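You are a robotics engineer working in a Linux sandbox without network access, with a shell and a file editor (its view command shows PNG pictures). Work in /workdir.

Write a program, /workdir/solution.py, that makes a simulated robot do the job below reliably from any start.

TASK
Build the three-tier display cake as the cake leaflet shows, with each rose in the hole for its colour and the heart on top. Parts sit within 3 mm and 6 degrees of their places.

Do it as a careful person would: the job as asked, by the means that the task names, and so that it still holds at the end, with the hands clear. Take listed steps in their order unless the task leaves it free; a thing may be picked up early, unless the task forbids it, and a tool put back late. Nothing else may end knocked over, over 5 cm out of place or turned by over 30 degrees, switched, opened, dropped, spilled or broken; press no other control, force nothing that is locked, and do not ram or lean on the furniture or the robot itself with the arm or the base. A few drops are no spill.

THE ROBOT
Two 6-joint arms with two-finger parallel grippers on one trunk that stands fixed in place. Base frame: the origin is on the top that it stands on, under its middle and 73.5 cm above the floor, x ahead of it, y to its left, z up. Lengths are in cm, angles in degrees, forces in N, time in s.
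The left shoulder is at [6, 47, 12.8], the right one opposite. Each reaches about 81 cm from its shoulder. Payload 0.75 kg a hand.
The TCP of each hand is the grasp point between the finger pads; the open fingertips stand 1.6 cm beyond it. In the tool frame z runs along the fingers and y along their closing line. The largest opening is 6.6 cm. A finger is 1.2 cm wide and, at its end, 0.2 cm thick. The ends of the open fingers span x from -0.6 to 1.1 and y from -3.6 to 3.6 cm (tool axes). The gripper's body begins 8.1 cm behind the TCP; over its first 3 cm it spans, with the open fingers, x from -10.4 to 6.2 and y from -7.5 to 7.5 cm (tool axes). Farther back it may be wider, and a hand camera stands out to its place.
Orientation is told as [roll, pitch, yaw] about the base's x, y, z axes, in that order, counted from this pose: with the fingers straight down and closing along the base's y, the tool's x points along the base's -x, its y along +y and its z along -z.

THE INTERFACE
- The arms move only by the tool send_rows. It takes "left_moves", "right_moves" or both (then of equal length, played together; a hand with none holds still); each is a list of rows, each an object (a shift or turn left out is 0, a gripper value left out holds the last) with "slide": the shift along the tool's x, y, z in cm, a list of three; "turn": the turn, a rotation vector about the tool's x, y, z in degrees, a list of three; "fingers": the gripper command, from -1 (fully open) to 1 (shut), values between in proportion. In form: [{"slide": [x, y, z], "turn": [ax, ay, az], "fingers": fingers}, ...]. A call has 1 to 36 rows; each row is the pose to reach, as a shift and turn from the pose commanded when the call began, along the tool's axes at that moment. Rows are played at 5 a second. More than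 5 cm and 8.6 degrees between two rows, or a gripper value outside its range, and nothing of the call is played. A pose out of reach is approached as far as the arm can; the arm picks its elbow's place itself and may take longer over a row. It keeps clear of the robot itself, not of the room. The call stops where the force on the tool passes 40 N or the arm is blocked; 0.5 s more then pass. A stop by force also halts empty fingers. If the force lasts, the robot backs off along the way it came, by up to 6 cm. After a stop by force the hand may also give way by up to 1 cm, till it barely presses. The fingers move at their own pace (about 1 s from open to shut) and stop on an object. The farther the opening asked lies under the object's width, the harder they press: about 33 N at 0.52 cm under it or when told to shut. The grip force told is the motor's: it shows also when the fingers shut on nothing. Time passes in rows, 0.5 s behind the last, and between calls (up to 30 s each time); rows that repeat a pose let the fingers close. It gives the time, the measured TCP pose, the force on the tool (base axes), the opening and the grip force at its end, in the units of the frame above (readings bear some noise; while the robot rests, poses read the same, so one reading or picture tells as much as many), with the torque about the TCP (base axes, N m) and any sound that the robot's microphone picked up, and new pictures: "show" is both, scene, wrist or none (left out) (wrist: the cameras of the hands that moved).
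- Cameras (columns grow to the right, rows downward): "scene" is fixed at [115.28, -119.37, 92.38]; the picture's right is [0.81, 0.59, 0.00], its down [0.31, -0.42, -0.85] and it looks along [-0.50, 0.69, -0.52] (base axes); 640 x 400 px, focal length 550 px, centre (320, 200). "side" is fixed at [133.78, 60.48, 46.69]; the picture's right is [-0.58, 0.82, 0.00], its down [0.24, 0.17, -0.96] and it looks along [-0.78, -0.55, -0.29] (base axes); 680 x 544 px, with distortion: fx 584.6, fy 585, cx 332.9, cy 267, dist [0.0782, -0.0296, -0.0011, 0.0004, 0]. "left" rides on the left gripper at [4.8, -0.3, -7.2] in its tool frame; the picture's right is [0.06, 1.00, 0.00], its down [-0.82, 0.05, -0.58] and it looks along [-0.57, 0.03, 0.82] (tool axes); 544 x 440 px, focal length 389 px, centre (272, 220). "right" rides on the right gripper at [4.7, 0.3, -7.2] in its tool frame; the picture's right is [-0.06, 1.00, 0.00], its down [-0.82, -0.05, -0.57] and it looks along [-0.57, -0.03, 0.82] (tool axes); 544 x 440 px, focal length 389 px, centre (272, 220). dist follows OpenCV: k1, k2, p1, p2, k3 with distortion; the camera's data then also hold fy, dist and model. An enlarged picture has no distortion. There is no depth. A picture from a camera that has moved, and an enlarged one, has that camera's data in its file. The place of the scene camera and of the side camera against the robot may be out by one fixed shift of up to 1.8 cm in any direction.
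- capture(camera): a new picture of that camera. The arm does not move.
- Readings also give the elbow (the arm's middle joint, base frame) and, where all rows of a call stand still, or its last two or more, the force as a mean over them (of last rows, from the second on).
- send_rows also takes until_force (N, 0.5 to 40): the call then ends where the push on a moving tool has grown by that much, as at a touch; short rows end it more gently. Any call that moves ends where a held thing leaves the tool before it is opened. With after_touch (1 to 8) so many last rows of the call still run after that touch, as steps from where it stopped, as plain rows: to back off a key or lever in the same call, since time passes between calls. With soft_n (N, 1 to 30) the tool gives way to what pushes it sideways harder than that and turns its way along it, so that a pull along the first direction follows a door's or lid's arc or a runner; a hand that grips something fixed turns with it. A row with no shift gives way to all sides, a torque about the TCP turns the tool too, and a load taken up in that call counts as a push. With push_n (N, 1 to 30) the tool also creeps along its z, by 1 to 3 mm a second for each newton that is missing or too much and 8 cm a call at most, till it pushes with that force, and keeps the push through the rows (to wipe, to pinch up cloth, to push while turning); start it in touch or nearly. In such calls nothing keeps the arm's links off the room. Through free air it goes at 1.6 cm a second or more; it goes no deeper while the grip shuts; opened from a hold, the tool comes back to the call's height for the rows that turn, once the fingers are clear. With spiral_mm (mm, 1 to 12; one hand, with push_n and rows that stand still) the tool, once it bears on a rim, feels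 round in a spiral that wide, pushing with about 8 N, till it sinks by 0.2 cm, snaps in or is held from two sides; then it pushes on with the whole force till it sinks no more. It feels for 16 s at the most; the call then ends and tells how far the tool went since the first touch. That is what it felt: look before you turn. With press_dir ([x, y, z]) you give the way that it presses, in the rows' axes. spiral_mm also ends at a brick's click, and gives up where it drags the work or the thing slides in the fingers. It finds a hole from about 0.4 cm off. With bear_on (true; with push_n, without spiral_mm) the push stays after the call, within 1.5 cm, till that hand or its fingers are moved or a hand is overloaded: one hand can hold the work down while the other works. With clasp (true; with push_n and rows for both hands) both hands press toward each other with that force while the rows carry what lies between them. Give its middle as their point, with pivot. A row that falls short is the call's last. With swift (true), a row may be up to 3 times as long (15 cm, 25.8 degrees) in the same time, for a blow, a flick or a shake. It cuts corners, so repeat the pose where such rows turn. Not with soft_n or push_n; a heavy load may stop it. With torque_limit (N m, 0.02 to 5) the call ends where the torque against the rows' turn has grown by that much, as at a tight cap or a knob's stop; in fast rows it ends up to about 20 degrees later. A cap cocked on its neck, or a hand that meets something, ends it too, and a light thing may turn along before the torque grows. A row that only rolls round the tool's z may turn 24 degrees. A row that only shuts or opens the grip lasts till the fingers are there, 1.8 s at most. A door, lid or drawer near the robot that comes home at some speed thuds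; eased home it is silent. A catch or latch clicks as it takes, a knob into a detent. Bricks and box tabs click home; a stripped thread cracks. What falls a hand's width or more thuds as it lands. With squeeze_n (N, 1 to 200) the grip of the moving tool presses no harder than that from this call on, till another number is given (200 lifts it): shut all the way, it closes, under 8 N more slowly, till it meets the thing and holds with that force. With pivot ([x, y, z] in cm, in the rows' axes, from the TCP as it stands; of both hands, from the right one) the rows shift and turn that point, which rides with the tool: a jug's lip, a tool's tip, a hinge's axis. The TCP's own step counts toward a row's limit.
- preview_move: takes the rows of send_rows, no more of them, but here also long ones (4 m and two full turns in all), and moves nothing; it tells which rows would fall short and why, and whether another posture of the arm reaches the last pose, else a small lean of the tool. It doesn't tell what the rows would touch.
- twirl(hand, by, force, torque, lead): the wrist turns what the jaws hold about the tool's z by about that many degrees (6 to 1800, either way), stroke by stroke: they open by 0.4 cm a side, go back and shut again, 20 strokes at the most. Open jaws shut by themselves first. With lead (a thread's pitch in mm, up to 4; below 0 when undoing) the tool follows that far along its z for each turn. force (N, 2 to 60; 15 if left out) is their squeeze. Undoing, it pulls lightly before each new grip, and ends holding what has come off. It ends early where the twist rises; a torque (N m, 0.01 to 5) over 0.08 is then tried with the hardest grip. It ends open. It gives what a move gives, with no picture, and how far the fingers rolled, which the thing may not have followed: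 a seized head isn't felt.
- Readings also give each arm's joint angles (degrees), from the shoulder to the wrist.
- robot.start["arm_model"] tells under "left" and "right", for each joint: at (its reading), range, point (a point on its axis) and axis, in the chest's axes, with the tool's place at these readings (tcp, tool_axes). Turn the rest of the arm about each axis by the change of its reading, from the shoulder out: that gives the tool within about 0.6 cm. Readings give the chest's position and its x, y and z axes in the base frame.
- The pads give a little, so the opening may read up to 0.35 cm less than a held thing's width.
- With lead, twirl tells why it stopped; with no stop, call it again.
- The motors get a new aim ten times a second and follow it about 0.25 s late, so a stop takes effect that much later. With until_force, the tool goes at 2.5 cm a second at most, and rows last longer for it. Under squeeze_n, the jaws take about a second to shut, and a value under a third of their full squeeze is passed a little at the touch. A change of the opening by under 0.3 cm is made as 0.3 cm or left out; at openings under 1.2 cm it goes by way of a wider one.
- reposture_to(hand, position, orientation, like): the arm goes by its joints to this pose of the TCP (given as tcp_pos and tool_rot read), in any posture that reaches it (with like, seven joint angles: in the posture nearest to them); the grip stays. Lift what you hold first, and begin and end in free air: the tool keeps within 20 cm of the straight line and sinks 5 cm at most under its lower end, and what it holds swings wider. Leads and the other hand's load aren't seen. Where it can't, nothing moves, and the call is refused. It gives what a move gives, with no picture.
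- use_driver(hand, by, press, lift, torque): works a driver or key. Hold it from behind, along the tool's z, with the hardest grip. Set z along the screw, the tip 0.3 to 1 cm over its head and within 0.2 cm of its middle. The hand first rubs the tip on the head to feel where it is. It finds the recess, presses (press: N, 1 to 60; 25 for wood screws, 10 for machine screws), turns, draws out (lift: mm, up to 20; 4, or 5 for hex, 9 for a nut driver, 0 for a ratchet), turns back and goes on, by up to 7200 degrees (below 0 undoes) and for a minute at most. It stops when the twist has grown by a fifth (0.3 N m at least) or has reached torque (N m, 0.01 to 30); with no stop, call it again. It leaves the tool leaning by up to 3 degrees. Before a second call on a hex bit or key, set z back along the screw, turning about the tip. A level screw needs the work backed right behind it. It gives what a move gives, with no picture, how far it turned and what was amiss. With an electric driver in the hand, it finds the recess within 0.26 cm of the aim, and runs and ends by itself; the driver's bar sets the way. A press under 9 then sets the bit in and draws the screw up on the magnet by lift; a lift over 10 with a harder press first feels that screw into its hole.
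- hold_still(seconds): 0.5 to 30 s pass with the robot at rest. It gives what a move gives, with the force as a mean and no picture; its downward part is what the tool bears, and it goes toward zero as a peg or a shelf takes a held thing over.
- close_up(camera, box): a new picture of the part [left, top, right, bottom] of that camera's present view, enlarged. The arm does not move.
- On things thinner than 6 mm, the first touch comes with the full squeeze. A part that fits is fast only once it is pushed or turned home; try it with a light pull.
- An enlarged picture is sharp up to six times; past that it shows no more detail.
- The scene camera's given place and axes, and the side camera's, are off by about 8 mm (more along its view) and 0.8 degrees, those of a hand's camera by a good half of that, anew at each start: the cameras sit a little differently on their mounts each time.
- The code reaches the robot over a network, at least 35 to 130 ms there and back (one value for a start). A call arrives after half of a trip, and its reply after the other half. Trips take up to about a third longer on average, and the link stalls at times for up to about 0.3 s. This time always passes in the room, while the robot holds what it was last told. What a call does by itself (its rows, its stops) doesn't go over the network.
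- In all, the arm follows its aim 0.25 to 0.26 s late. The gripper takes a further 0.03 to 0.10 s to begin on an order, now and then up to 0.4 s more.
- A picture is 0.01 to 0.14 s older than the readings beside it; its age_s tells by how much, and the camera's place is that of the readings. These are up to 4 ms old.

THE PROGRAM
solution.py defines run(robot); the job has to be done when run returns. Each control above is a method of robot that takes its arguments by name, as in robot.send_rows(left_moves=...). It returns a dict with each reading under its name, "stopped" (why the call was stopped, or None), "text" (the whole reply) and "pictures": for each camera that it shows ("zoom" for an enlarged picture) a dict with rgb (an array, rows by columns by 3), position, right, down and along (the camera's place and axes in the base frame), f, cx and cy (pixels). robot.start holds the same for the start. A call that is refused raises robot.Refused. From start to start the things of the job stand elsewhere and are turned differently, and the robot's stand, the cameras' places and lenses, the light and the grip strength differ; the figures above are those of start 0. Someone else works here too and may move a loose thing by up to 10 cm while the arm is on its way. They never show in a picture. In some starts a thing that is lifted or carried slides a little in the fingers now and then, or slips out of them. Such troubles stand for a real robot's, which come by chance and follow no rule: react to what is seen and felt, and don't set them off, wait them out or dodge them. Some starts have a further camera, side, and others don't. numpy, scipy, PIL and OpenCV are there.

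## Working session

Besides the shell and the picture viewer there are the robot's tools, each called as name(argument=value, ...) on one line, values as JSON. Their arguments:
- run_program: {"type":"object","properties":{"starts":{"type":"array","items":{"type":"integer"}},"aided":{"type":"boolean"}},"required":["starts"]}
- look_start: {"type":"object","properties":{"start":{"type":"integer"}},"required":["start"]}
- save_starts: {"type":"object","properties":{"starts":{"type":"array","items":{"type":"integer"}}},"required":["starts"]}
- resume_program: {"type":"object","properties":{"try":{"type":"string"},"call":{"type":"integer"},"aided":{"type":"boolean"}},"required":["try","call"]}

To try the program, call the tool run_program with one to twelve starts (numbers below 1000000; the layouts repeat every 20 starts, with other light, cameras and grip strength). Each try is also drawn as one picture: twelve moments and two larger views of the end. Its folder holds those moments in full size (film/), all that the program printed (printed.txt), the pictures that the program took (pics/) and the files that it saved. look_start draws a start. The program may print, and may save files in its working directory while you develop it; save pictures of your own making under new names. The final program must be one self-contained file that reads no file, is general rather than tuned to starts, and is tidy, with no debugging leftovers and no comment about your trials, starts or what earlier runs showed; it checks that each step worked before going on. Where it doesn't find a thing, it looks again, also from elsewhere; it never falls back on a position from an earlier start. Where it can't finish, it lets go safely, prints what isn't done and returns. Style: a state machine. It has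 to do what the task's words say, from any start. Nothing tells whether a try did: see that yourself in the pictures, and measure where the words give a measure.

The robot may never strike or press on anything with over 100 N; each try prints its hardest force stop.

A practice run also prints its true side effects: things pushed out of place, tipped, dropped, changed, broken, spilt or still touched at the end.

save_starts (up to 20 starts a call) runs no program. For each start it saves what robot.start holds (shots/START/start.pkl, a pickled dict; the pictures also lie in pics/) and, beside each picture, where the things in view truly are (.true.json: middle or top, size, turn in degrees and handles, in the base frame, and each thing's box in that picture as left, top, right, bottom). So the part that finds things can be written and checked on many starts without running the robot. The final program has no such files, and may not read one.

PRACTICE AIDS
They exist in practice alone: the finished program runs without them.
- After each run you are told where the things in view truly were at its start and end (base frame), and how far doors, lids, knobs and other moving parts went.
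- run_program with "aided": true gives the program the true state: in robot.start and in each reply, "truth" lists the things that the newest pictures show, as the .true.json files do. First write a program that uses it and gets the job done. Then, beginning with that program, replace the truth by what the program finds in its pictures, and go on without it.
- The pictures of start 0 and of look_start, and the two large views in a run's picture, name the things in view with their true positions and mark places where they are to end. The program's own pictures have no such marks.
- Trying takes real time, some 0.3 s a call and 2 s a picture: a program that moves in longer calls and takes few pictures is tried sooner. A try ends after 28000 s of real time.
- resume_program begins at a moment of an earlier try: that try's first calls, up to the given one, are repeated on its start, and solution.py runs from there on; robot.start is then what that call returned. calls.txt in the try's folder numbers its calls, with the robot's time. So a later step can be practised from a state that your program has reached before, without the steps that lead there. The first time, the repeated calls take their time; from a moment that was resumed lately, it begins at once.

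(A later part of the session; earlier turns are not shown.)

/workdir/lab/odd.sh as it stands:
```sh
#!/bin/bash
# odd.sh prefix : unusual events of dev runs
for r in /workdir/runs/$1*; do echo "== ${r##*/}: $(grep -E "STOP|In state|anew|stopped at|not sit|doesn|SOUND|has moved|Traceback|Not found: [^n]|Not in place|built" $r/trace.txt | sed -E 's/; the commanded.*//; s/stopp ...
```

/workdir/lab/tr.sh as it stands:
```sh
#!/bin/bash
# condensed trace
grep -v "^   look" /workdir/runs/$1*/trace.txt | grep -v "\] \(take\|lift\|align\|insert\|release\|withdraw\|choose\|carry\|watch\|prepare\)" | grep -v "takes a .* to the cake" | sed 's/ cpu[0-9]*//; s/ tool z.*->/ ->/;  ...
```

run_program(starts=[400,401,403,388,389,390,391,392])

```text
start 400: the program ran to its end; ended at 1203 s after 822 calls; force stops 0; side effects: none; picture: runs/038_start400/film.png
truly, at the start (base frame, cm): bottom tier middle [47.0, -0.9, 4.1], turned 69.0 degrees; pillar middle [46.7, -30.8, 3.6], turned -113.0 degrees; pillar middle [57.9, -20.6, 3.0], turned -26.0 degrees; pillar middle [45.2, -41.9, 1.0], turned 5.0 degrees; pillar middle [46.4, -26.6, 3.3], turned -16.0 degrees; pillar middle [52.2, -23.6, 4.5], turned 88.0 degrees; red rose middle [62.5, -24.6, 3.0], turned -82.0 degrees; red rose middle [50.7, -36.1, 1.8], turned -91.0 degrees; middle tier middle [38.5, 22.5, 4.9], turned 90.0 degrees; red rose middle [56.1, 24.4, 3.0], turned -63.0 degrees; pink rose middle [51.8, -32.1, 2.3], turned -61.0 degrees; pink rose middle [30.2, -25.4, 1.8], turned 66.0 degrees; pillar middle [62.8, -16.6, 2.2], turned -129.0 degrees; pink rose middle [64.9, 11.4, 1.8], turned -11.0 degrees; yellow rose middle [46.3, -18.6, 3.0], turned -103.0 degrees; yellow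 rose middle [57.4, -27.9, 3.0], turned -76.0 degrees
truly, at the end (base frame, cm): bottom tier middle [47.0, -0.9, 4.1], turned 69.0 degrees; pillar middle [44.3, 0.0, 17.6], turned -155.0 degrees; pillar middle [47.7, -5.5, 8.5], turned -70.0 degrees; pillar middle [50.6, 2.0, 8.5], turned 79.0 degrees; pillar middle [49.2, 0.9, 17.6], turned 8.0 degrees; pillar middle [42.7, 0.7, 8.5], turned 179.0 degrees; red rose middle [40.0, 1.9, 7.2], turned -71.0 degrees; red rose middle [48.2, -8.4, 7.2], turned -56.0 degrees; middle tier middle [47.0, -0.9, 14.7], turned -171.0 degrees; red rose middle [52.9, 3.8, 7.2], turned -143.0 degrees; pink rose middle [54.1, -3.6, 7.2], turned 76.0 degrees; pink rose middle [41.1, -5.7, 7.2], turned 150.0 degrees; pillar middle [47.5, -3.8, 17.6], turned -84.0 degrees; pink rose middle [45.9, 6.6, 7.2], turned -16.0 degrees; yellow rose middle [51.1, -2.5, 16.3], turned -6.0 degrees; yellow rose middle [43.6, -3.8, 16.3], turned -52.0 degrees
seated 18 visits {'survey': 1, 'approach': 22, 'recover': 0} calls 822 cpu 265 MB 404

start 401: the program ran to its end; ended at 1278 s after 860 calls; force stops 0; side effects: none; picture: runs/038_start401/film.png
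truly, at the start (base frame, cm): bottom tier middle [42.5, -2.5, 4.1], turned 90.0 degrees; pillar middle [52.9, -17.3, 4.5], turned 60.0 degrees; pillar middle [62.7, -16.3, 4.5], turned 25.0 degrees; pillar middle [28.5, -26.5, 1.4], turned 91.0 degrees; pillar middle [30.3, -31.1, 3.3], turned -85.0 degrees; pillar middle [41.2, -20.2, 4.5], turned 64.0 degrees; red rose middle [62.3, -50.4, 1.1], turned -16.0 degrees; red rose middle [55.9, -10.5, 3.0], turned -107.0 degrees; middle tier middle [38.5, 17.5, 4.9], turned 90.0 degrees; red rose middle [49.3, 11.6, 3.0], turned -99.0 degrees; pink rose middle [63.8, -21.3, 3.0], turned 47.0 degrees; pink rose middle [63.6, -7.0, 3.0], turned 115.0 degrees; pillar middle [60.5, -36.3, 4.5], turned 42.0 degrees; pink rose middle [57.4, 28.8, 3.0], turned -10.0 degrees; yellow rose middle [56.6, 5.1, 3.0], turned 12.0 degrees; yellow rose middle [64.5, -11.5, 1.8], turned -172.0 degrees
truly, at the end (base frame, cm): bottom tier middle [42.5, -2.5, 4.1], turned 90.0 degrees; pillar middle [38.0, -2.5, 8.5], turned 83.0 degrees; pillar middle [44.9, -6.5, 8.5], turned 61.0 degrees; pillar middle [44.1, 0.0, 17.6], turned -27.0 degrees; pillar middle [44.1, -5.0, 17.6], turned -89.0 degrees; pillar middle [44.9, 1.5, 8.5], turned 43.0 degrees; red rose middle [46.3, -9.1, 7.2], turned -35.0 degrees; red rose middle [34.9, -2.5, 7.2], turned -128.0 degrees; middle tier middle [42.6, -2.5, 14.7], turned -30.0 degrees; red rose middle [46.3, 4.1, 7.2], turned -99.0 degrees; pink rose middle [50.1, -2.5, 7.2], turned -169.0 degrees; pink rose middle [38.7, -9.0, 7.2], turned 161.0 degrees; pillar middle [39.7, -2.5, 17.6], turned 88.0 degrees; pink rose middle [38.7, 4.0, 7.2], turned -70.0 degrees; yellow rose middle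 [47.0, -2.5, 16.3], turned 10.0 degrees; yellow rose middle [40.5, -6.3, 16.3], turned -161.0 degrees
seated 18 visits {'survey': 1, 'approach': 20, 'recover': 0} calls 860 cpu 254 MB 403

start 403: the program ran to its end; ended at 1118 s after 730 calls; force stops 0; side effects: none; picture: runs/038_start403/film.png
truly, at the start (base frame, cm): bottom tier middle [57.4, 0.5, 4.1], turned 90.0 degrees; pillar middle [66.8, -17.3, 4.5], turned -137.0 degrees; pillar middle [62.5, -13.8, 4.5], turned -35.0 degrees; pillar middle [39.3, 5.6, 4.5], turned -115.0 degrees; pillar middle [36.6, -31.1, 4.5], turned 62.0 degrees; pillar middle [38.9, -1.8, 4.5], turned -21.0 degrees; red rose middle [47.3, -36.1, 1.8], turned 152.0 degrees; red rose middle [54.9, -15.7, 3.0], turned 86.0 degrees; middle tier middle [43.5, 22.5, 4.9], turned 90.0 degrees; red rose middle [43.7, 8.9, 3.0], turned 134.0 degrees; pink rose middle [64.7, -29.1, 3.0], turned -64.0 degrees; pink rose middle [57.0, -40.2, 1.0], turned 82.0 degrees; pillar middle [31.8, -35.4, 1.0], turned -89.0 degrees; pink rose middle [62.6, 41.5, 1.8], turned -13.0 degrees; yellow rose middle [69.5, -24.9, 1.8], turned 73.0 degrees; yellow rose middle [39.6, -36.1, 1.8], turned 95.0 degrees
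truly, at the end (base frame, cm): bottom tier middle [57.4, 0.5, 4.1], turned 90.0 degrees; pillar middle [52.8, 0.5, 8.5], turned -114.0 degrees; pillar middle [59.7, -3.5, 8.5], turned -29.0 degrees; pillar middle [59.7, 4.5, 8.5], turned -47.0 degrees; pillar middle [54.5, 0.5, 17.6], turned 104.0 degrees; pillar middle [58.8, 3.0, 17.6], turned 9.0 degrees; red rose middle [61.2, -6.1, 7.2], turned 159.0 degrees; red rose middle [49.8, 0.5, 7.2], turned 54.0 degrees; middle tier middle [57.4, 0.5, 14.7], turned 90.0 degrees; red rose middle [61.2, 7.1, 7.2], turned 126.0 degrees; pink rose middle [65.1, 0.5, 7.2], turned -77.0 degrees; pink rose middle [53.6, -6.1, 7.2], turned 57.0 degrees; pillar middle [58.8, -2.0, 17.6], turned 145.0 degrees; pink rose middle [53.7, 7.1, 7.2], turned -30.0 degrees; yellow rose middle [61.8, 0.5, 16.3], turned 52.0 degrees; yellow rose middle [55.2, -3.2, 16.3], turned 110.0 degrees
seated 18 visits {'survey': 1, 'approach': 21, 'recover': 0} calls 730 cpu 243 MB 359

start 388: the program ran to its end; ended at 1023 s after 707 calls; force stops 0; side effects: none; picture: runs/038_start388/film.png
truly, at the start (base frame, cm): bottom tier middle [47.4, -5.1, 4.1], turned 32.0 degrees; pillar middle [60.1, -40.1, 4.5], turned 121.0 degrees; pillar middle [63.2, -22.3, 4.5], turned -167.0 degrees; pillar middle [40.4, -22.8, 4.0], turned -73.0 degrees; pillar middle [31.6, -24.1, 4.5], turned 18.0 degrees; pillar middle [53.1, -22.8, 4.5], turned 117.0 degrees; red rose middle [49.7, -41.1, 1.8], turned 10.0 degrees; red rose middle [42.9, -40.2, 3.0], turned -164.0 degrees; middle tier middle [38.5, 17.5, 4.9], turned 90.0 degrees; red rose middle [45.1, 27.8, 3.0], turned 145.0 degrees; pink rose middle [57.5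, -25.5, 3.0], turned 164.0 degrees; pink rose middle [30.1, -28.7, 1.8], turned 164.0 degrees; pillar middle [36.3, -39.6, 4.5], turned -63.0 degrees; pink rose middle [53.4, 34.0, 3.0], turned 109.0 degrees; yellow rose middle [60.3, -31.8, 3.0], turned -96.0 degrees; yellow rose middle [64.8, -13.3, 1.8], turned -86.0 degrees
truly, at the end (base frame, cm): bottom tier middle [47.4, -5.1, 4.1], turned 32.0 degrees; pillar middle [46.1, -7.6, 17.6], turned 175.0 degrees; pillar middle [45.0, -1.2, 8.5], turned -131.0 degrees; pillar middle [45.3, -9.2, 8.5], turned -56.0 degrees; pillar middle [45.9, -2.5, 17.6], turned 87.0 degrees; pillar middle [52.0, -4.9, 8.5], turned 133.0 degrees; red rose middle [55.0, -4.8, 7.2], turned 111.0 degrees; red rose middle [43.9, -11.8, 7.2], turned -136.0 degrees; middle tier middle [47.4, -5.0, 14.7], turned 152.0 degrees; red rose middle [43.4, 1.3, 7.2], turned 149.0 degrees; pink rose middle [39.8, -5.4, 7.2], turned -141.0 degrees; pink rose middle [51.5, -11.5, 7.2], turned 114.0 degrees; pillar middle [50.4, -4.9, 17.6], turned -33.0 degrees; pink rose middle [50.9, 1.6, 7.2], turned 128.0 degrees; yellow rose middle [43.1, -5.2, 16.3], turned -117.0 degrees; yellow rose middle [49.8, -8.7, 16.3], turned -57.0 degrees
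seated 18 visits {'survey': 1, 'approach': 18, 'recover': 0} calls 707 cpu 215 MB 401

start 389: the program ran to its end; ended at 1036 s after 694 calls; force stops 0; side effects: none; picture: runs/038_start389/film.png
truly, at the start (base frame, cm): bottom tier middle [42.5, 2.5, 4.1], turned 90.0 degrees; pillar middle [32.2, -22.9, 4.5], turned -6.0 degrees; pillar middle [40.4, -19.7, 4.0], turned -101.0 degrees; pillar middle [32.7, -16.2, 4.5], turned -172.0 degrees; pillar middle [42.0, -35.3, 4.5], turned -88.0 degrees; pillar middle [31.9, -10.8, 4.5], turned -136.0 degrees; red rose middle [63.0, -11.1, 3.0], turned 20.0 degrees; red rose middle [59.8, -35.3, 3.0], turned 8.0 degrees; middle tier middle [40.7, 23.4, 4.9], turned 47.0 degrees; red rose middle [57.1, 19.6, 3.0], turned -136.0 degrees; pink rose middle [33.9, -35.1, 3.0], turned -137.0 degrees; pink rose middle [47.6, -35.4, 3.0], turned -130.0 degrees; pillar middle [51.1, -22.4, 4.5], turned -4.0 degrees; pink rose middle [61.3, 7.3, 3.0], turned 16.0 degrees; yellow rose middle [56.9, 10.3, 3.0], turned -95.0 degrees; yellow rose middle [62.2, -25.3, 3.0], turned 140.0 degrees
truly, at the end (base frame, cm): bottom tier middle [42.5, 2.5, 4.1], turned 90.0 degrees; pillar middle [44.8, -1.5, 8.5], turned -28.0 degrees; pillar middle [44.0, 0.0, 17.6], turned -81.0 degrees; pillar middle [44.8, 6.5, 8.5], turned 108.0 degrees; pillar middle [39.7, 2.5, 17.6], turned -140.0 degrees; pillar middle [44.1, 5.0, 17.6], turned -163.0 degrees; red rose middle [46.4, -4.1, 7.2], turned 62.0 degrees; red rose middle [34.9, 2.5, 7.2], turned 9.0 degrees; middle tier middle [42.6, 2.5, 14.7], turned 90.0 degrees; red rose middle [46.3, 9.1, 7.2], turned -110.0 degrees; pink rose middle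 [38.7, -4.1, 7.2], turned -114.0 degrees; pink rose middle [50.1, 2.5, 7.2], turned 173.0 degrees; pillar middle [37.9, 2.5, 8.5], turned -42.0 degrees; pink rose middle [38.7, 9.1, 7.2], turned -8.0 degrees; yellow rose middle [40.5, 6.3, 16.3], turned -114.0 degrees; yellow rose middle [40.4, -1.2, 16.3], turned 176.0 degrees
seated 18 visits {'survey': 2, 'approach': 19, 'recover': 0} calls 694 cpu 229 MB 404

start 390: the program ran to its end; ended at 1794 s after 982 calls; force stops 0; side effects: none; picture: runs/038_start390/film.png
truly, at the start (base frame, cm): bottom tier middle [53.4, 0.2, 4.1], turned -17.0 degrees; pillar middle [33.5, -21.7, 1.4], turned -89.0 degrees; pillar middle [30.2, -31.0, 1.0], turned -93.0 degrees; pillar middle [42.8, -41.7, 1.0], turned -179.0 degrees; pillar middle [50.8, -36.1, 3.3], turned 0.0 degrees; pillar middle [51.4, -17.4, 3.3], turned -16.0 degrees; red rose middle [66.7, -23.7, 3.0], turned -101.0 degrees; red rose middle [56.8, -32.5, 2.3], turned 77.0 degrees; middle tier middle [43.5, 22.5, 4.9], turned 90.0 degrees; red rose middle [44.0, 41.1, 1.8], turned 74.0 degrees; pink rose middle [50.2, -21.9, 2.3], turned -61.0 degrees; pink rose middle [66.6, -28.7, 3.0], turned 172.0 degrees; pillar middle [65.3, -17.2, 4.5], turned -138.0 degrees; pink rose middle [44.8, 36.2, 3.0], turned -70.0 degrees; yellow rose middle [69.8, -9.4, 1.8], turned 148.0 degrees; yellow rose middle [39.8, -11.8, 3.0], turned -98.0 degrees
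truly, at the end (base frame, cm): bottom tier middle [53.4, 0.2, 4.1], turned -17.0 degrees; pillar middle [48.9, -0.8, 8.5], turned -157.0 degrees; pillar middle [50.6, -0.4, 17.6], turned 150.0 degrees; pillar middle [54.3, 3.0, 17.6], turned -52.0 degrees; pillar middle [54.8, 4.6, 8.5], turned 16.0 degrees; pillar middle [55.4, -1.9, 17.6], turned 51.0 degrees; red rose middle [46.0, -1.5, 7.2], turned -62.0 degrees; red rose middle [58.6, -5.3, 7.2], turned -32.0 degrees; middle tier middle [53.4, 0.3, 14.7], turned -17.0 degrees; red rose middle [55.6, 7.5, 7.2], turned 70.0 degrees; pink rose middle [51.2, -7.0, 7.2], turned 10.0 degrees; pink rose middle [48.2, 5.8, 7.2], turned 138.0 degrees; pillar middle [56.6, -3.1, 8.5], turned -120.0 degrees; pink rose middle [60.8, 1.9, 7.2], turned 62.0 degrees; yellow rose middle [52.2, -3.9, 16.3], turned 179.0 degrees; yellow rose middle [57.7, 1.2, 16.3], turned 59.0 degrees
seated 18 visits {'survey': 1, 'approach': 32, 'recover': 0} calls 982 cpu 615 MB 374

start 391: the program ran to its end; ended at 1114 s after 774 calls; force stops 0; side effects: none; picture: runs/038_start391/film.png
truly, at the start (base frame, cm): bottom tier middle [42.5, -2.5, 4.1], turned 90.0 degrees; pillar middle [39.1, -15.8, 4.5], turned -112.0 degrees; pillar middle [47.8, -39.8, 4.5], turned -106.0 degrees; pillar middle [62.9, -23.9, 4.5], turned 47.0 degrees; pillar middle [41.0, -39.6, 2.8], turned 177.0 degrees; pillar middle [40.9, -18.4, 2.2], turned -78.0 degrees; red rose middle [58.4, -10.8, 3.0], turned -100.0 degrees; red rose middle [30.3, -36.8, 1.8], turned -19.0 degrees; middle tier middle [37.4, 17.8, 4.9], turned 95.0 degrees; red rose middle [49.9, 11.9, 3.0], turned 13.0 degrees; pink rose middle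 [46.5, -18.9, 3.0], turned 148.0 degrees; pink rose middle [59.6, -33.6, 3.0], turned 156.0 degrees; pillar middle [61.6, -6.4, 4.5], turned -51.0 degrees; pink rose middle [57.7, 20.7, 3.0], turned 28.0 degrees; yellow rose middle [57.9, -41.2, 1.8], turned 158.0 degrees; yellow rose middle [64.7, -11.0, 1.8], turned 27.0 degrees
truly, at the end (base frame, cm): bottom tier middle [42.5, -2.5, 4.1], turned 90.0 degrees; pillar middle [39.8, -2.5, 17.6], turned -97.0 degrees; pillar middle [44.9, 1.5, 8.5], turned 19.0 degrees; pillar middle [44.9, -6.5, 8.5], turned 70.0 degrees; pillar middle [38.0, -2.5, 8.5], turned 170.0 degrees; pillar middle [44.1, -5.1, 17.6], turned 25.0 degrees; red rose middle [35.0, -2.5, 7.2], turned -111.0 degrees; red rose middle [46.4, -9.1, 7.2], turned -22.0 degrees; middle tier middle [42.6, -2.5, 14.7], turned -150.0 degrees; red rose middle [46.3, 4.0, 7.2], turned 7.0 degrees; pink rose middle [38.7, -9.1, 7.2], turned 169.0 degrees; pink rose middle [50.1, -2.6, 7.2], turned -149.0 degrees; pillar middle [44.1, 0.0, 17.6], turned -71.0 degrees; pink rose middle [38.8, 4.1, 7.2], turned -41.0 degrees; yellow rose middle [40.5, -6.3, 16.3], turned -158.0 degrees; yellow rose middle [47.0, -2.5, 16.3], turned 65.0 degrees
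seated 18 visits {'survey': 1, 'approach': 19, 'recover': 0} calls 774 cpu 242 MB 384

start 392: the program ran to its end; ended at 1136 s after 775 calls; force stops 0; side effects: none; picture: runs/038_start392/film.png
truly, at the start (base frame, cm): bottom tier middle [42.5, 2.5, 4.1], turned 90.0 degrees; pillar middle [31.2, -31.1, 4.5], turned -29.0 degrees; pillar middle [47.6, -35.0, 4.5], turned -69.0 degrees; pillar middle [61.4, -25.8, 4.5], turned -1.0 degrees; pillar middle [63.6, -18.8, 4.5], turned 15.0 degrees; pillar middle [41.3, -34.0, 4.5], turned 22.0 degrees; red rose middle [62.0, -14.2, 3.0], turned -89.0 degrees; red rose middle [61.2, -33.4, 3.0], turned 165.0 degrees; middle tier middle [41.5, 23.6, 4.9], turned 92.0 degrees; red rose middle [59.7, 11.3, 3.0], turned -120.0 degrees; pink rose middle [32.6, -18.2, 3.0], turned 13.0 degrees; pink rose middle [51.5, -22.5, 2.9], turned -161.0 degrees; pillar middle [41.5, -12.8, 4.5], turned -84.0 degrees; pink rose middle [56.1, 35.4, 3.0], turned 82.0 degrees; yellow rose middle [52.2, -14.2, 3.0], turned 41.0 degrees; yellow rose middle [57.2, -9.4, 3.0], turned 176.0 degrees
truly, at the end (base frame, cm): bottom tier middle [42.5, 2.5, 4.1], turned 90.0 degrees; pillar middle [44.0, 5.0, 17.6], turned -46.0 degrees; pillar middle [39.7, 2.5, 17.6], turned -49.0 degrees; pillar middle [44.8, 6.5, 8.5], turned 60.0 degrees; pillar middle [44.8, -1.5, 8.5], turned 53.0 degrees; pillar middle [44.0, 0.0, 17.6], turned 110.0 degrees; red rose middle [34.9, 2.5, 7.2], turned -80.0 degrees; red rose middle [46.4, -4.1, 7.2], turned -146.0 degrees; middle tier middle [42.6, 2.5, 14.7], turned 90.0 degrees; red rose middle [46.3, 9.1, 7.2], turned -151.0 degrees; pink rose middle [38.7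, -4.1, 7.2], turned -5.0 degrees; pink rose middle [50.2, 2.5, 7.2], turned -102.0 degrees; pillar middle [37.9, 2.5, 8.5], turned -86.0 degrees; pink rose middle [38.7, 9.1, 7.2], turned 75.0 degrees; yellow rose middle [40.3, -1.3, 16.3], turned 61.0 degrees; yellow rose middle [40.4, 6.4, 16.3], turned 175.0 degrees
seated 18 visits {'survey': 1, 'approach': 19, 'recover': 0} calls 775 cpu 233 MB 387
```

```bash
cd /workdir && lab/odd.sh 038 900; grep -h "REFIT" runs/038*/trace.txt | grep -E "middle|bottom|top" | cut -c1-150 | head -20
```

```text
== 038_start388: cake is built.|
== 038_start389: red rose lost.|cake is built.|
== 038_start390: cake is built.|
== 038_start391: 2 pillar doesn't go in.|cake is built.|
== 038_start392: pillar doesn't go in.|cake is built.|
== 038_start400: pink rose doesn't go in.|cake is built.|
== 038_start401: pink rose doesn't go in.|cake is built.|
== 038_start403: cake is built.|
   REFIT bottom d 0.06 0 fit 0.46 -> 0.60 cpu 0.2 [249]
   REFIT middle d 0.23 1 fit 0.37 -> 0.79 cpu 0.1 [414]
   REFIT middle d 0.17 0 fit 0.25 -> 0.78 cpu 0.1 [418]
   REFIT middle d 0.13 1 fit 0.46 -> 0.73 cpu 0.1 [461]
   REFIT middle d 0.15 1 fit 0.50 -> 0.70 cpu 0.2 [498]
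   REFIT middle d 0.16 1 fit 0.30 -> 0.69 cpu 0.2 [502]
   REFIT middle d 0.15 1 fit 0.32 -> 0.70 cpu 0.2 [521]
   REFIT bottom d 0.11 0 fit 0.49 -> 0.89 cpu 0.1 [96]
   REFIT bottom d 0.09 0 fit 0.42 -> 0.51 cpu 0.2 [282]
   REFIT middle d 0.12 0 fit 0.48 -> 0.75 cpu 0.1 [504]
   REFIT middle d 0.11 0 fit 0.33 -> 0.52 cpu 0.3 [699]
   REFIT top d 0.20 0 fit 0.46 -> 0.60 cpu 0.1 [754]
   REFIT top d 0.24 1 fit 0.44 -> 0.60 cpu 0.1 [758]
   REFIT bottom d 0.15 0 fit 0.46 -> 0.88 cpu 0.1 [94]
   REFIT bottom d 0.14 0 fit 0.20 -> 0.51 cpu 0.2 [403]
   REFIT middle d 0.10 1 fit 0.45 -> 0.68 cpu 0.2 [564]
   REFIT middle d 0.15 1 fit 0.21 -> 0.66 cpu 0.1 [568]
   REFIT bottom d 0.25 0 fit 0.19 -> 0.88 cpu 0.1 [92]
   REFIT middle d 0.23 1 fit 0.52 -> 0.80 cpu 0.1 [533]
   REFIT middle d 0.19 1 fit 0.53 -> 0.76 cpu 0.1 [602]
```

```bash
cd /workdir && lab/tr.sh 038_start390 150 | head -90
```

```text
[17 t22] survey
The right arm takes a yellow rose to a better spot.
[42 t75] approach yellow [ 40.28 -13.96 3.12] axis [-0.04 -0.04 -1. ] -> [41. 6.78 2.29] safety 0.30 w 2.6
The right arm takes a pink rose to a better spot.
[47 t107] approach pink [ 50.57 -24.05 2.32] axis [0.87 0.5 0.06] -> [41.92 10.21 2.29] safety 0.65 w 2.6
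The right arm takes a yellow rose to a better spot.
[52 t118] approach yellow [ 40.26 -13.95 3.06] axis [-0.03 -0.03 -1. ] -> [40.33 7.45 2.29] safety 0.70 w 2.6
 REFIT yellow d 0.75 4 fit 0.05 -> 0.58 0.6 [77, 78]
[79 t166] approach pillar [ 51.22 -38.24 3.28] axis [-0.01 0.01 1. ] -> [55.17 2.5 5.21] safety 2.00 w 1.8
 REFIT bottom d 0.11 0 fit 0.49 -> 0.89 0.1 [96] OK
[118 t248] approach pillar [ 65.72 -19.29 4.53] axis [-0. -0.01 1. ] -> [57. -5.23 5.21] safety 2.00 w 1.8
 MISSED 138 [-0.01 0.02 -1.01 -0.45 0.13 0.35] q [ 53.73 52.47 42.5 -48.75 63.31 71.47] err [ 0.01 0.35 1.23 -0.47 -1. 0.69] extra [ 0.08 -0.39 0.66 -
The left arm takes a yellow rose to a better spot.
[414 t693] approach yellow [48.11 45.13 0.89] axis [ 0.27 -0.85 0.46] -> [33.92 -8.47 1.09] safety 0.76 w 2.6
 REFIT yellow d 1.68 179 fit 0.02 -> 0.58 0.6 [442, 443]
The right arm takes a yellow rose to a better spot.
[444 t757] approach yellow [32.28 -6.7 1.02] axis [-0.06 0.99 0.15] -> [33.92 -9.47 1.09] safety 0.71 w 2.6
The left arm takes a heart to a better spot.
[506 t884] approach heart [69.21 25.05 1.31] axis [-0.92 0.38 0.07] -> [55.42 21.87 1.24] safety 0.33 w 4.5
[615 t1100] approach yellow [34.05 -7.15 1.13] axis [0. 1. 0.07] -> [50.82 1.38 14.42] safety 1.67 w 2.6
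 MISSED 629 [-0.1 -0.24 -0.96 -0.89 0.5 0.29] q [ 60.29 42.47 59.82 -6.1 84.59 -30.79] err [-0.02 0.72 0.65 -0.05 -0.37 -0.27] extra [ 0.06 -0.9 -0.24
 MISSED 630 [ 0.04 -0.06 -0.88 -0.47 0.05 0.16] q [ 60.3 42.14 60.24 -6.31 83.57 -30.43] err [ 0.01 0.73 0.42 -0.21 -0.72 -0.04] extra [ 0.05 -0.48 -0
The left arm takes a yellow rose to a better spot.
[688 t1214] approach yellow [41.58 9.08 2.38] axis [0.85 0.52 0.09] -> [43.51 24.45 2.29] safety 0.93 w 2.6
The left arm takes a yellow rose to a better spot.
[716 t1272] approach yellow [41.73 25.34 2.38] axis [-0.87 0.49 0.06] -> [40.33 7.45 2.29] safety 0.86 w 2.6
[743 t1305] approach yellow [42.14 8.28 2.43] axis [0.88 0.48 0.02] -> [58.14 -0.82 14.45] safety 0.15 w 2.6
 REFIT yellow d 0.16 103 fit 0.31 -> 0.38 0.5 [745, 746]
[747 t1337] approach yellow [42.16 8.26 2.28] axis [0.86 0.5 0.1 ] -> [58.14 -0.81 14.44] safety 0.85 w 2.6
 REFIT yellow d 0.84 86 fit 0.44 -> 0.54 0.5 [750, 751]
[752 t1347] approach yellow [43.08 7.94 2.1 ] axis [0.15 0.97 0.22] -> [58.14 -0.81 14.44] safety 0.32 w 2.6
 REFIT yellow d 0.79 72 fit 0.34 -> 0.57 0.6 [755, 756]
The left arm takes a yellow rose to a better spot.
[757 t1382] approach yellow [42.11 8.23 2.33] axis [0.88 0.48 0.03] -> [49.84 20.96 2.29] safety 0.82 w 2.6
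 REFIT yellow d 1.02 21 fit 0.02 -> 0.69 0.5 [781, 782]
The left arm takes a yellow rose to a better spot.
[783 t1434] approach yellow [49.79 18.83 2.36] axis [-0.47 -0.88 0.07] -> [41. 6.78 2.29] safety 0.29 w 2.6
[848 t1570] approach top [64.17 38.98 4.31] axis [0.07 0.27 0.96] -> [53.83 -1.81 20.09] safety 2.00 w 1.7
[892 t1647] approach top [44.94 15.3 4.53] axis [-0. -0. 1.] -> [53.87 -1.85 20.11] safety 1.93 w 1.7
 MISSED 903 [-0.13 -0.07 -1.23 -0.82 0.8 0.07] q [59.71 54.11 42.23 -0.08 27.12 -1.69] err [ 0. 0.66 0.48 0.45 -0.02 -0.21] extra [-0.03 -0.32 0.26 0.
[972 t1771] verify
[981 t1788] finish
The cake is built.
```

```bash
cd /workdir && cat src/00_head.py src/80_build.py
```

```text
"""Builds the three-tier display cake as its leaflet shows.

Lengths are in cm and angles in degrees, unless a name says otherwise.  A pose is a 4 x 4 matrix.
"""
import base64
import collections
import dataclasses
import functools
import itertools
import zlib

import cv2
import numpy as np
from numpy.lib.stride_tricks import sliding_window_view
from scipy.optimize import linear_sum_assignment
from scipy.spatial import ConvexHull
from scipy.spatial.distance import cdist
from scipy.spatial.transform import Rotation

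cv2.setNumThreads(1)
UP = np.array([0.0, 0.0, 1.0])
RANDOM = np.random.default_rng(0)


# ---------------------------------------------------------------------------------------------- poses

def unit(v):
    v = np.asarray(v, float)
    return v / np.maximum(np.linalg.norm(v, axis=-1, keepdims=True), 1e-12)


def length(v):
    return np.linalg.norm(v, axis=-1)


def angle_between(a, b):
    return np.degrees(np.arccos(np.clip(np.sum(unit(a) * unit(b), -1), -1, 1)))


def wrap(angle, period=360.0):
    return (angle + period / 2) % period - period / 2


def bearing(v):
    v = np.asarray(v)
    return np.degrees(np.arctan2(v[..., 1], v[..., 0]))


def heading(angle):
    a = np.radians(angle)
    return np.stack([np.cos(a), np.sin(a), 0 * a], -1)


def spin(axis, angle):
    """Rotation matrices about the x, y or z axis (0, 1, 2)."""
    a = np.radians(angle)
    i, j = (axis + 1) % 3, (axis + 2) % 3
    m = np.zeros(np.shape(a) + (3, 3))
    m[..., axis, axis] = 1
    m[..., i, i] = m[..., j, j] = np.cos(a)
    m[..., j, i] = np.sin(a)
    m[..., i, j] = -np.sin(a)
    return m


def turn(rotvec):
    return Rotation.from_rotvec(rotvec, degrees=True).as_matrix()


def turn_of(rot):
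    return Rotation.from_matrix(rot).as_rotvec(degrees=True)


def turn_onto(a, b):
    """The shortest rotation that takes direction a to direction b."""
    axis = np.cross(unit(a), unit(b))
    if length(axis) < 1e-9:
        axis = np.cross(a, [0.6, 0.8, 0.1])
    return turn(unit(axis) * angle_between(a, b))


def pose(position=(0, 0, 0), rot=np.eye(3)):
    position, rot = np.asarray(position, float), np.asarray(rot, float)
    m = np.zeros(np.broadcast_shapes(position.shape[:-1], rot.shape[:-2]) + (4, 4))
    m[..., :3, :3], m[..., :3, 3], m[..., 3, 3] = rot, position, 1
    return m


def inverse(m):
    rot = np.swapaxes(m[..., :3, :3], -1, -2)
    return pose(-np.einsum("...ij,...j->...i", rot, m[..., :3, 3]), rot)


def apply(m, points):
    """Points (n, 3) or one point, moved by one pose or by each of several."""
    points = np.asarray(points, float)
    if points.ndim == 1:
        return m[..., :3, :3] @ points + m[..., :3, 3]
    return points @ np.swapaxes(m[..., :3, :3], -1, -2) + m[..., None, :3, 3]


def nudged(m, step, about=None):
    """The pose shifted by step[:3] and turned by step[3:] about a point (base axes)."""
    about = m[:3, 3] if about is None else about
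    rot = turn(step[3:])
    return pose(about + step[:3] + rot @ (m[:3, 3] - about), rot @ m[:3, :3])


def gap(a, b, about=None):
    """The step that nudged() needs to take pose a to pose b."""
    about = a[:3, 3] if about is None else about
    move = b @ inverse(a)
    return np.r_[apply(move, about) - about, turn_of(move[:3, :3])]


def raised(m, shift):
    m = np.array(m)
    m[..., :3, 3] += shift
    return m


def spread(shift, angle):
    """The covariance of a step, from the deviations of its shift and its turn (one number or three for each)."""
    return np.diag(np.r_[np.broadcast_to(shift, 3), np.broadcast_to(angle, 3)] ** 2.0)


def lever(arm):
    """Changes a step about one point into the same step about the point that lies `arm` away."""
    m = np.eye(6)
    m[:3, 3:] = np.radians(np.cross(np.eye(3), arm)).T
    return m


def steps_between(a, b):
    """The steps from each of some poses to each of others, about their own origins."""
    return np.hstack([b[:, :3, 3] - a[:, :3, 3], turn_of(b[:, :3, :3] @ np.swapaxes(a[:, :3, :3], 1, 2))])

# ---------------------------------------------------------------------------------------------- the state machine

SIDES = {"left": 1, "right": -1}
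SQUEEZE = {"pillar": 12, "heart": 10, "middle": 30, "top": 25, **dict.fromkeys(ROSES, 6)}
SURVEY_POINTS = [(40, 34, 2), (56, 36, 2), (60, 20, 2), (62, 4, 2), (46, 20, 2), (36, 16, 2)]  # on the left; mirrored on the right
ROUGH_AIM, FINE_AIM = spread(0.25, 3), spread([0.06, 0.06, 0.15], [1.5, 1.5, 3])
GRASP_AIM, TIER_AIM = spread([0.1, 0.1, 0.12], 2), spread([0.08, 0.08, 0.15], [0.7, 0.7, 1])


class Builder:
    """Builds the cake.  Each state is a method that does one thing, checks it, and returns the next state."""

    def __init__(self, robot):
        self.robot = robot
        self.arms = [Arm(robot, side) for side in SIDES]
        self.scene = Scene(robot, self.arms)
        self.transfer = self.arm = self.part = self.place = self.target = None
        self.watchers, self.foreseen, self.skipped, self.visits = [], set(), set(), collections.Counter()

    def run(self, state):
        while state:
            self.visits[state.__name__] += 1
            try:
                state = state()
            except (Interrupted, self.robot.Refused) as trouble:
                print(f"In state {state.__name__}: {trouble}")
                state = None if state == self.finish else self.recover if self.visits["recover"] < 32 else self.finish

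    # ------------------------------------------------------------------------------------------ what the states share

    def other(self, arm):
        return self.arms[1 - self.arms.index(arm)]

    def obstacles(self, without=None):
        return [body for body in self.scene.bodies + self.scene.strayed if without not in body.chain()] + [Table]

    def planner(self):
        return Planner(self.arms, self.scene.board, self.obstacles())

    def back_out(self, arm):
        """Takes a hand slowly out of a tight spot."""
        if (q := clear_spot(arm, arm.q, self.obstacles() + self.other(arm).bodies())) is not None:
            arm.follow([q], 0.2, in_touch=True)

    def go(self, arm, q, extra=()):
        """Moves an arm by a free way, the slower the less room there is."""
        self.back_out(arm)
        bodies = self.obstacles() + self.other(arm).bodies() + list(extra)
        before = clear_spot(arm, q, bodies)
        for margin, pace in ((AMPLE_GAP, 0.6 if arm.held else 1), (1.4, 0.5), (0.6, 0.3)):
            router = Router(arm, q if before is None else before, bodies, margin)
            if way := router.plain_way() or router.winding_way():
                arm.follow(way, np.clip(0.45 * router.end_gaps.min(), 0.3, pace))
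                return None if before is None else arm.follow([q], 0.2)
        raise Interrupted(f"the {arm.side} arm finds no free way")

    def park(self, arm, extra=()):
        side = SIDES[arm.side]
        q = arm.joints_for(pose([34, 54 * side, 28], tool_rot(10 * side, 0)))
        if np.abs(q - arm.q).max() > 5:
            self.go(arm, q, extra)

    def aim_camera(self, arm, point, away, elevations, subject=None, extra=()):
        """Brings a hand's camera to where it sees a point, from another side than the scene camera; tells whether it did."""
        other, point = self.other(arm).bodies(), np.asarray(point, float)
        bodies, screens = self.obstacles() + other + list(extra), self.obstacles(subject) + other
        self.back_out(arm)
        arm.opening_asked = FULL_OPENING
        for q in viewpoints(arm, point, away, elevations, self.scene.camera.eye, bodies, screens)[:8]:
            if way := Router(arm, q, bodies, AMPLE_GAP).plain_way():
                arm.follow(way)
                return True
        return False

    def cake(self):
        """The tiers that are in the cake, by their kinds."""
        return {tier.kind: tier for tier in self.scene.of_kind(*TIER_TOP) if tier.kind == "bottom" or tier.seat}

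    def open_places(self, step):
        tier, filled = self.cake().get(step[0]), {body.seat for body in self.scene.bodies}
        return [place for kind in step[1] if tier for place in places_on(tier, kind) if place not in filled]

    def steps_left(self):
        """The leaflet's steps from the first one that isn't done."""
        for index, step in enumerate(LEAFLET_STEPS):
            if step[0] not in self.cake() or set(self.open_places(step)) - self.skipped:
                return LEAFLET_STEPS[index:]
        return []

    def take_stock(self):
        """Notes which parts sit in their places now.  Before it gives up a tier's seat, it looks at the whole cake."""
        if any(tier.seat and not tier.seat.holds(tier) for tier in self.cake().values()):
            self.scene.look([], self.cake()["bottom"].middle + 10 * UP, 16)
        for part in self.scene.of_kind(*SUNK):
            if part.seat and not part.seat.holds(part):
                part.leave_seat()
        for step in LEAFLET_STEPS:
            for place in self.open_places(step):
                for part in self.scene.bodies:
                    if not part.bearer and place.holds(part):
                        part.seat = place
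                        part.ride_on(place.bearer)
                        break

    def goal(self, rise):
        """The tool's pose at which the held part is so far above its target.  At the end of the reach the part leans a little."""
        at, across = raised(self.target.at, rise * UP), unit(np.cross(self.target.middle - self.arm.shoulder, UP))
        leans = [0] if self.arm.is_laden() else np.arange(0, 5.1, 0.5)
        tools = np.array([nudged(at, np.r_[0, 0, 0, lean * across]) for lean in leans]) @ inverse(self.part.offset)
        return tools[np.minimum(self.arm.joints_for(tools)[:, 2], JOINT_LOW[2] + 6).argmax()]

    def examine(self, part):
        """Looks at a part from where the hand is, and tries whether another pose fits it better."""
        views = self.scene.look(self.watchers, part.middle, 4 + part.radius)
        if part in self.scene.bodies and part.kind in SMALL_PARTS and not self.place.holds(part):
            self.scene.refit(part, views)

    def look_at_work(self, in_touch=False):
        """Looks at the held part and its place; tells whether both are still there."""
        self.scene.look(self.watchers, self.part.at[:3, 3], 4 + self.part.radius, in_touch)
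        return self.arm.held is not None and self.place.bearer in self.scene.bodies

    # ------------------------------------------------------------------------------------------ the states

    def prepare(self):
        """Takes the arms aside, measures where their cameras sit, and finds the board."""
        for arm in self.arms:
            side = SIDES[arm.side]
            arm.take_known_aim(arm.joints_for(pose([38, 42 * side, 30], tool_rot(-10 * side, 0))))
            views = []
            for opening in (0.8, 2.4, 4.2):
                arm.set_fingers(opening)
                views.append((View(arm.picture()), [Body(kind, at) for kind, at in arm.fingers()]))
            arm.mount = fit_mount(arm.mount, views[::-1])
            self.park(arm)
        return self.survey if any(self.scene.find_board() for _ in range(2)) else self.finish

    def survey(self):
        """Looks for missing things: where they were lost or glimpsed, or else over the whole table."""
        scene, clutter = self.scene, [Body("clutter", pose())]
        near, scene.lost_at = scene.lost_at[:3], []
        views = [view for point in near or WHOLE_TABLE for view in scene.look([], point, 17)]
        scene.search(views, ("bottom", "middle"))
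        for arm in self.arms:
            side = SIDES[arm.side]
            points = [p for p in near for _ in range(2) if p[1] * side > -8] if near else np.multiply(SURVEY_POINTS, [1, side, 1])
            if len(points) and not arm.held and scene.missing():
                self.park(self.other(arm), clutter)
                for point in points:
                    if self.aim_camera(arm, point, 27, (45, 85), extra=clutter):
                        views += [view for view in scene.look([arm]) if view.fit > 0.25]
        hints = scene.search(views, KIT)
        scene.lost_at += [] if near else hints
        print("Not found:", ", ".join(NAMES[kind] for kind in scene.missing()) or "nothing")
        return self.choose

    def choose(self):
        """Decides what to do next."""
        scene, holding = self.scene, self.arm and self.arm.held
        self.take_stock()
        if self.visits["approach"] > 70 or self.visits["recover"] > 25:
            return self.lower if holding else self.finish
        if "bottom" in scene.missing() and self.may_retry("bottom tier", 4):
            return self.survey
        if holding:
            return self.carry
        if scene.lost_at:
            return self.survey
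        if "bottom" in scene.missing():
            return self.finish
        if not (steps := self.steps_left()):
            return self.verify
        places = [place for place in self.open_places(steps[0]) if place not in self.skipped]
        parts = [part for part in scene.of_kind(*{place.kind for place in places}) if not part.seat]
        for body in scene.bodies:
            body.level()
        planner, transfer = self.planner(), None
        if len(steps) not in self.foreseen:
            transfer = planner.foresee(steps, self.cake())
            self.foreseen |= set() if transfer and self.may_retry("fetch", 12) else {len(steps)}
        transfer = transfer or planner.choose(parts, places)
        if transfer:
            self.transfer, self.arm, self.part, self.place = transfer, transfer.arm, transfer.part, transfer.place
            print(f"The {self.arm.side} arm takes a {NAMES[self.part.kind]} to {'the cake' if self.place.final else 'a better spot'}.")
            return self.approach
        if self.may_retry(len(steps), 4):
            for part in set(parts * (self.visits[len(steps)] % 2)) - {body.bearer for body in scene.bodies}:
                scene.lose(part)
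            return self.survey
        if places[0].kind not in ROSES:
            return self.finish
        self.skipped |= set(places)
        return self.choose

    def may_retry(self, what, times):
        self.visits[what] += 1
        return self.visits[what] <= times

    def approach(self):
        """Brings the open hand before the part and checks that the part is still there."""
        arm, part, self.watchers, self.target = self.arm, self.part, [self.arm], None
        self.park(self.other(arm))
        self.back_out(arm)
        expected = part.at @ self.transfer.tool
        arm.opening_asked = widest_opening(expected, self.transfer.width, self.planner().others(part))
        self.go(arm, arm.nearest_joints(raised(expected, STAND_OFF * way_out(arm, expected, self.obstacles()))))
        self.examine(part)
        moved = gap(expected, part.at @ self.transfer.tool, part.middle)
        if part not in self.scene.bodies or length(moved[:3]) > 0.7 or length(moved[3:]) > 12:
            return self.choose
        return self.choose if self.transfer.safety < 0.7 and self.may_retry(("second thought", part), 1) else self.take

    def take(self):
        """Puts the fingers about the part, shuts them, and checks the opening."""
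        arm, part = self.arm, self.part
        for _ in range(3):
            self.transfer = self.planner().amended(self.transfer, arm.hand.at)
            if self.transfer.safety <= 0:
                part.failures[arm.side] += 1
                return self.withdraw
            tool, width = self.transfer.tool, self.transfer.width
            goal = part.at @ tool
            arm.opening_asked = widest_opening(goal, width, self.planner().others(part))
            arm.settle(raised(goal, 2 * way_out(arm, goal, self.obstacles())), PAD, ROUGH_AIM)
            self.scene.look([arm], part.middle)
            if part not in self.scene.bodies:
                return self.withdraw
            moved = gap(goal, part.at @ tool, apply(goal, PAD))
            if length(moved[:3]) < 0.3 and length(moved[3:]) < 4:
                break
        arm.follow([arm.nearest_joints(raised(goal, moved[:3]))], 0.3)
        arm.settle(raised(goal, moved[:3]), PAD, GRASP_AIM, 4)
        arm.set_fingers(0, squeeze_n=SQUEEZE[part.kind])
        part.leave_seat()
        part.ride_on(arm.hand)
        part.offset = nudged(inverse(tool), gap(inverse(tool), part.offset, PAD) * [1, 0, 1, 0, 1, 0], PAD)  # the pads set it square
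        arm.held = part
        if -0.9 < arm.opening - width < 0.5 + 0.5 * (width < 1):
            return self.lift
        print(f"The fingers stopped at {arm.opening:.2f} cm, not at about {width} cm.")
        part.failures[arm.side] += 1
        return self.release

    def lift(self):
        """Lifts the part, and sees how it lies in the fingers."""
        arm, part = self.arm, self.part
        goal = raised(arm.hand.at, 4 * UP)
        arm.slide(4 * UP, 0.25, in_touch=True)
        arm.settle(goal, PAD, spread(0.6, 5), 3)
        self.scene.look([arm], part.middle)
        part.failures[arm.side] += not arm.held
        return self.choose

    def carry(self):
        """Brings the held part over a place that the arm can put it in as it holds it."""
        arm, part, steps = self.arm, self.part, self.steps_left()
        places = [place for place in self.open_places(steps[0]) if place.kind == part.kind] if steps else []
        places = [self.place] * (self.place in places or not self.place.final) + places
        rests = resting_places(part, self.scene.board, self.obstacles(part))
        if not self.may_retry(("carry", self.visits["approach"]), 6 if arm.is_laden() else 4 if self.place.final else 2):
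            places = []
        self.target = self.planner().set_down(arm, itertools.chain(places, rests))
        if self.target is None or not self.may_retry(("rest", self.visits["approach"]), 10):
            return self.lower
        part.failures[arm.side] += self.place.final and not self.target.bearer.final
        if self.target.bearer.key != self.place.key or self.watchers == [arm]:
            self.watchers = [arm]
            self.park(self.other(arm))
        self.place = self.target.bearer
        self.go(arm, arm.nearest_joints(self.goal(self.place.sunk + 1.8)))
        return self.watch

    def watch(self):
        """Looks at the part over its place.  Where that is hard to see, or has gone wrong, the other hand looks too."""
        arm, part, place = self.arm, self.part, self.place
        is_hidden = sight(place, pose(rot=self.target.offset[None, :3, :3]) @ inverse(part.offset), self.obstacles(part))[0] < 0.5
        if self.watchers == [arm] and place.sunk and (part.kind in SYMMETRY or part.failures[place.key] or is_hidden):
            away, elevations = (19, (-5, 15)) if arm.is_laden() else (17, (10, 50))
            if self.aim_camera(self.other(arm), place.middle + place.sunk * UP, away, elevations, part):
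                self.watchers.append(self.other(arm))
        return self.align if self.look_at_work() else self.choose

    def align(self):
        """Brings the part's lower end just over its hole, till pictures show it to be there.  Long ways are left to `carry`."""
        arm, rise, spot = self.arm, self.place.sunk - self.target.offset[2, 3] + 0.35, self.place.middle
        tolerance = TIER_AIM if arm.is_laden() else FINE_AIM if self.place.sunk else ROUGH_AIM
        for attempt in range(5):
            way = gap(arm.hand.at, self.goal(rise))
            if length(way[:2]) > 1.5 or length(way[3:]) > (6 if arm.is_laden() else 15) or not arm.reaches(self.goal(rise)):
                break
            arm.settle(self.goal(rise), self.part.offset[:3, 3], tolerance)
            if not self.look_at_work():
                return self.choose
            if length(self.place.middle - spot) > 0.25:
                print(f"The place under the {NAMES[self.part.kind]} has moved.")
                return self.back_off
            if arm.fine_step(self.goal(rise), self.part.offset[:3, 3], tolerance)[1] < max(1.8, 1.8 * attempt - 2):
                return self.insert if arm.reaches(self.goal(rise)) else self.carry
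        return self.carry

    def insert(self):
        """Lowers the part into its place, and checks that it goes in."""
        arm, part, place, spot = self.arm, self.part, self.place, self.place.middle
        for rise in sorted({max(place.sunk - 0.8 - self.target.offset[2, 3], 0), 0}, reverse=True):
            arm.press(self.goal(rise), part.offset[:3, 3], TIER_AIM if arm.is_laden() else FINE_AIM, 2 if rise else 3)
            if not self.look_at_work(in_touch=True):
                return self.choose
            off = gap(raised(self.target.at, rise * UP), part.at)
            if place.sunk and (off[2] > 0.45 or length(off[:2]) > 0.3 or length(place.middle - spot) > 0.3):
                print(f"The {NAMES[part.kind]} doesn't go in.")
                part.failures[place.key] += 1
                return self.back_off
        return self.release

    def back_off(self):
        """Lifts the held part off what it has met, and looks at both anew."""
        self.arm.slide((self.place.sunk + 0.7) * UP, 0.25, in_touch=True)
        self.examine(self.part)
        return self.choose

    def lower(self):
        """Lowers a part for which there is no place, till it touches what is under it."""
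        arm, part = self.arm, self.part
        drops = np.arange(0, 40, 0.2)
        tools = np.array([raised(arm.hand.at, -drop * UP) for drop in drops])
        gaps = arm.gaps(arm.nearest_joints(tools), self.obstacles(), 1)
        arm.slide(-drops[np.argmax(gaps < 0.2)] * UP, 0.25, in_touch=True)
        part.failures[arm.side] += 1
        self.target = None
        return self.release

    def release(self):
        """Opens the fingers as far as there is room."""
        arm, part = self.arm, self.part
        part.ride_on(None)
        arm.held = None
        if self.target and self.place.sunk:
            part.at = raised(part.at, (self.place.middle - part.at[:3, 3]) * UP)
        arm.set_fingers(widest_opening(arm.hand.at, max(arm.opening, self.transfer.width), self.planner().others(part)))
        return self.withdraw

    def withdraw(self):
        """Takes the open hand away, and sees where the part has come to rest."""
        arm, part, scene = self.arm, self.part, self.scene
        arm.slide(STAND_OFF * way_out(arm, arm.hand.at, self.obstacles()), 0.25, in_touch=True)
        if part in scene.bodies:
            part.doubt = spread(0.2, 5)
            self.examine(part)
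            self.take_stock()
            if self.target and self.place.final:
                print(f"The {NAMES[part.kind]} {'sits' if part.seat else 'does not sit'} in its place.")
                part.failures[arm.side] += not part.seat
        return self.choose

    def recover(self):
        """After a move that ended early: gets the arms free, and sees what is still in the hand."""
        if not all(arm.aim_known for arm in self.arms):
            reply = self.robot.hold_still(seconds=0.5)
            for arm in self.arms:
                arm.guess_aim(reply)
        for arm in self.arms:
            if arm.held and arm.is_shut():
                self.scene.lose(arm.held)
            if not arm.held:
                arm.opening_asked = min(arm.opening + 0.8 * (arm.opening_asked == 0), FULL_OPENING)
            if arm.gaps(arm.q[None], self.obstacles(), 4)[0] < 2.5 and not arm.is_twisted:
                arm.extra_sag = np.zeros(6)
                arm.slide(5 * (UP if arm.held else way_out(arm, arm.hand.at, self.obstacles())), 0.4, in_touch=True)
            if not arm.aim_known:
                inward = (6 * UP - 12 * heading(arm.q[0])) * arm.is_twisted
                arm.take_known_aim(arm.nearest_joints(raised(arm.hand.at, inward), 20) - arm.sag(arm.q))
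        if self.arm:
            self.part.failures[self.arm.side] += 1
            self.scene.look([self.arm], self.part.middle, 12)
        return self.choose

    def verify(self):
        """Looks at the finished cake from both sides."""
        bottom = self.cake()["bottom"]
        for arm in self.arms:
            self.park(self.other(arm))
            if self.aim_camera(arm, bottom.middle + 9 * UP, 28, (10, 45), bottom):
                self.scene.look([arm], bottom.middle + 12 * UP, 16)
        self.take_stock()
        return self.choose if self.steps_left() and self.may_retry("repair", 3) else self.finish

    def finish(self):
        """Tells what isn't done, and takes the hands away."""
        left = collections.Counter(KIT) - collections.Counter(body.kind for body in self.scene.bodies if body.seat or body.kind == "bottom")
        print("Not in place: " + ", ".join(f"{count} x {NAMES[kind]}" for kind, count in left.items()) if left else "The cake is built.")
        for arm in self.arms:
            self.park(arm)


def run(robot):
    builder = Builder(robot)
    builder.run(builder.prepare)
```

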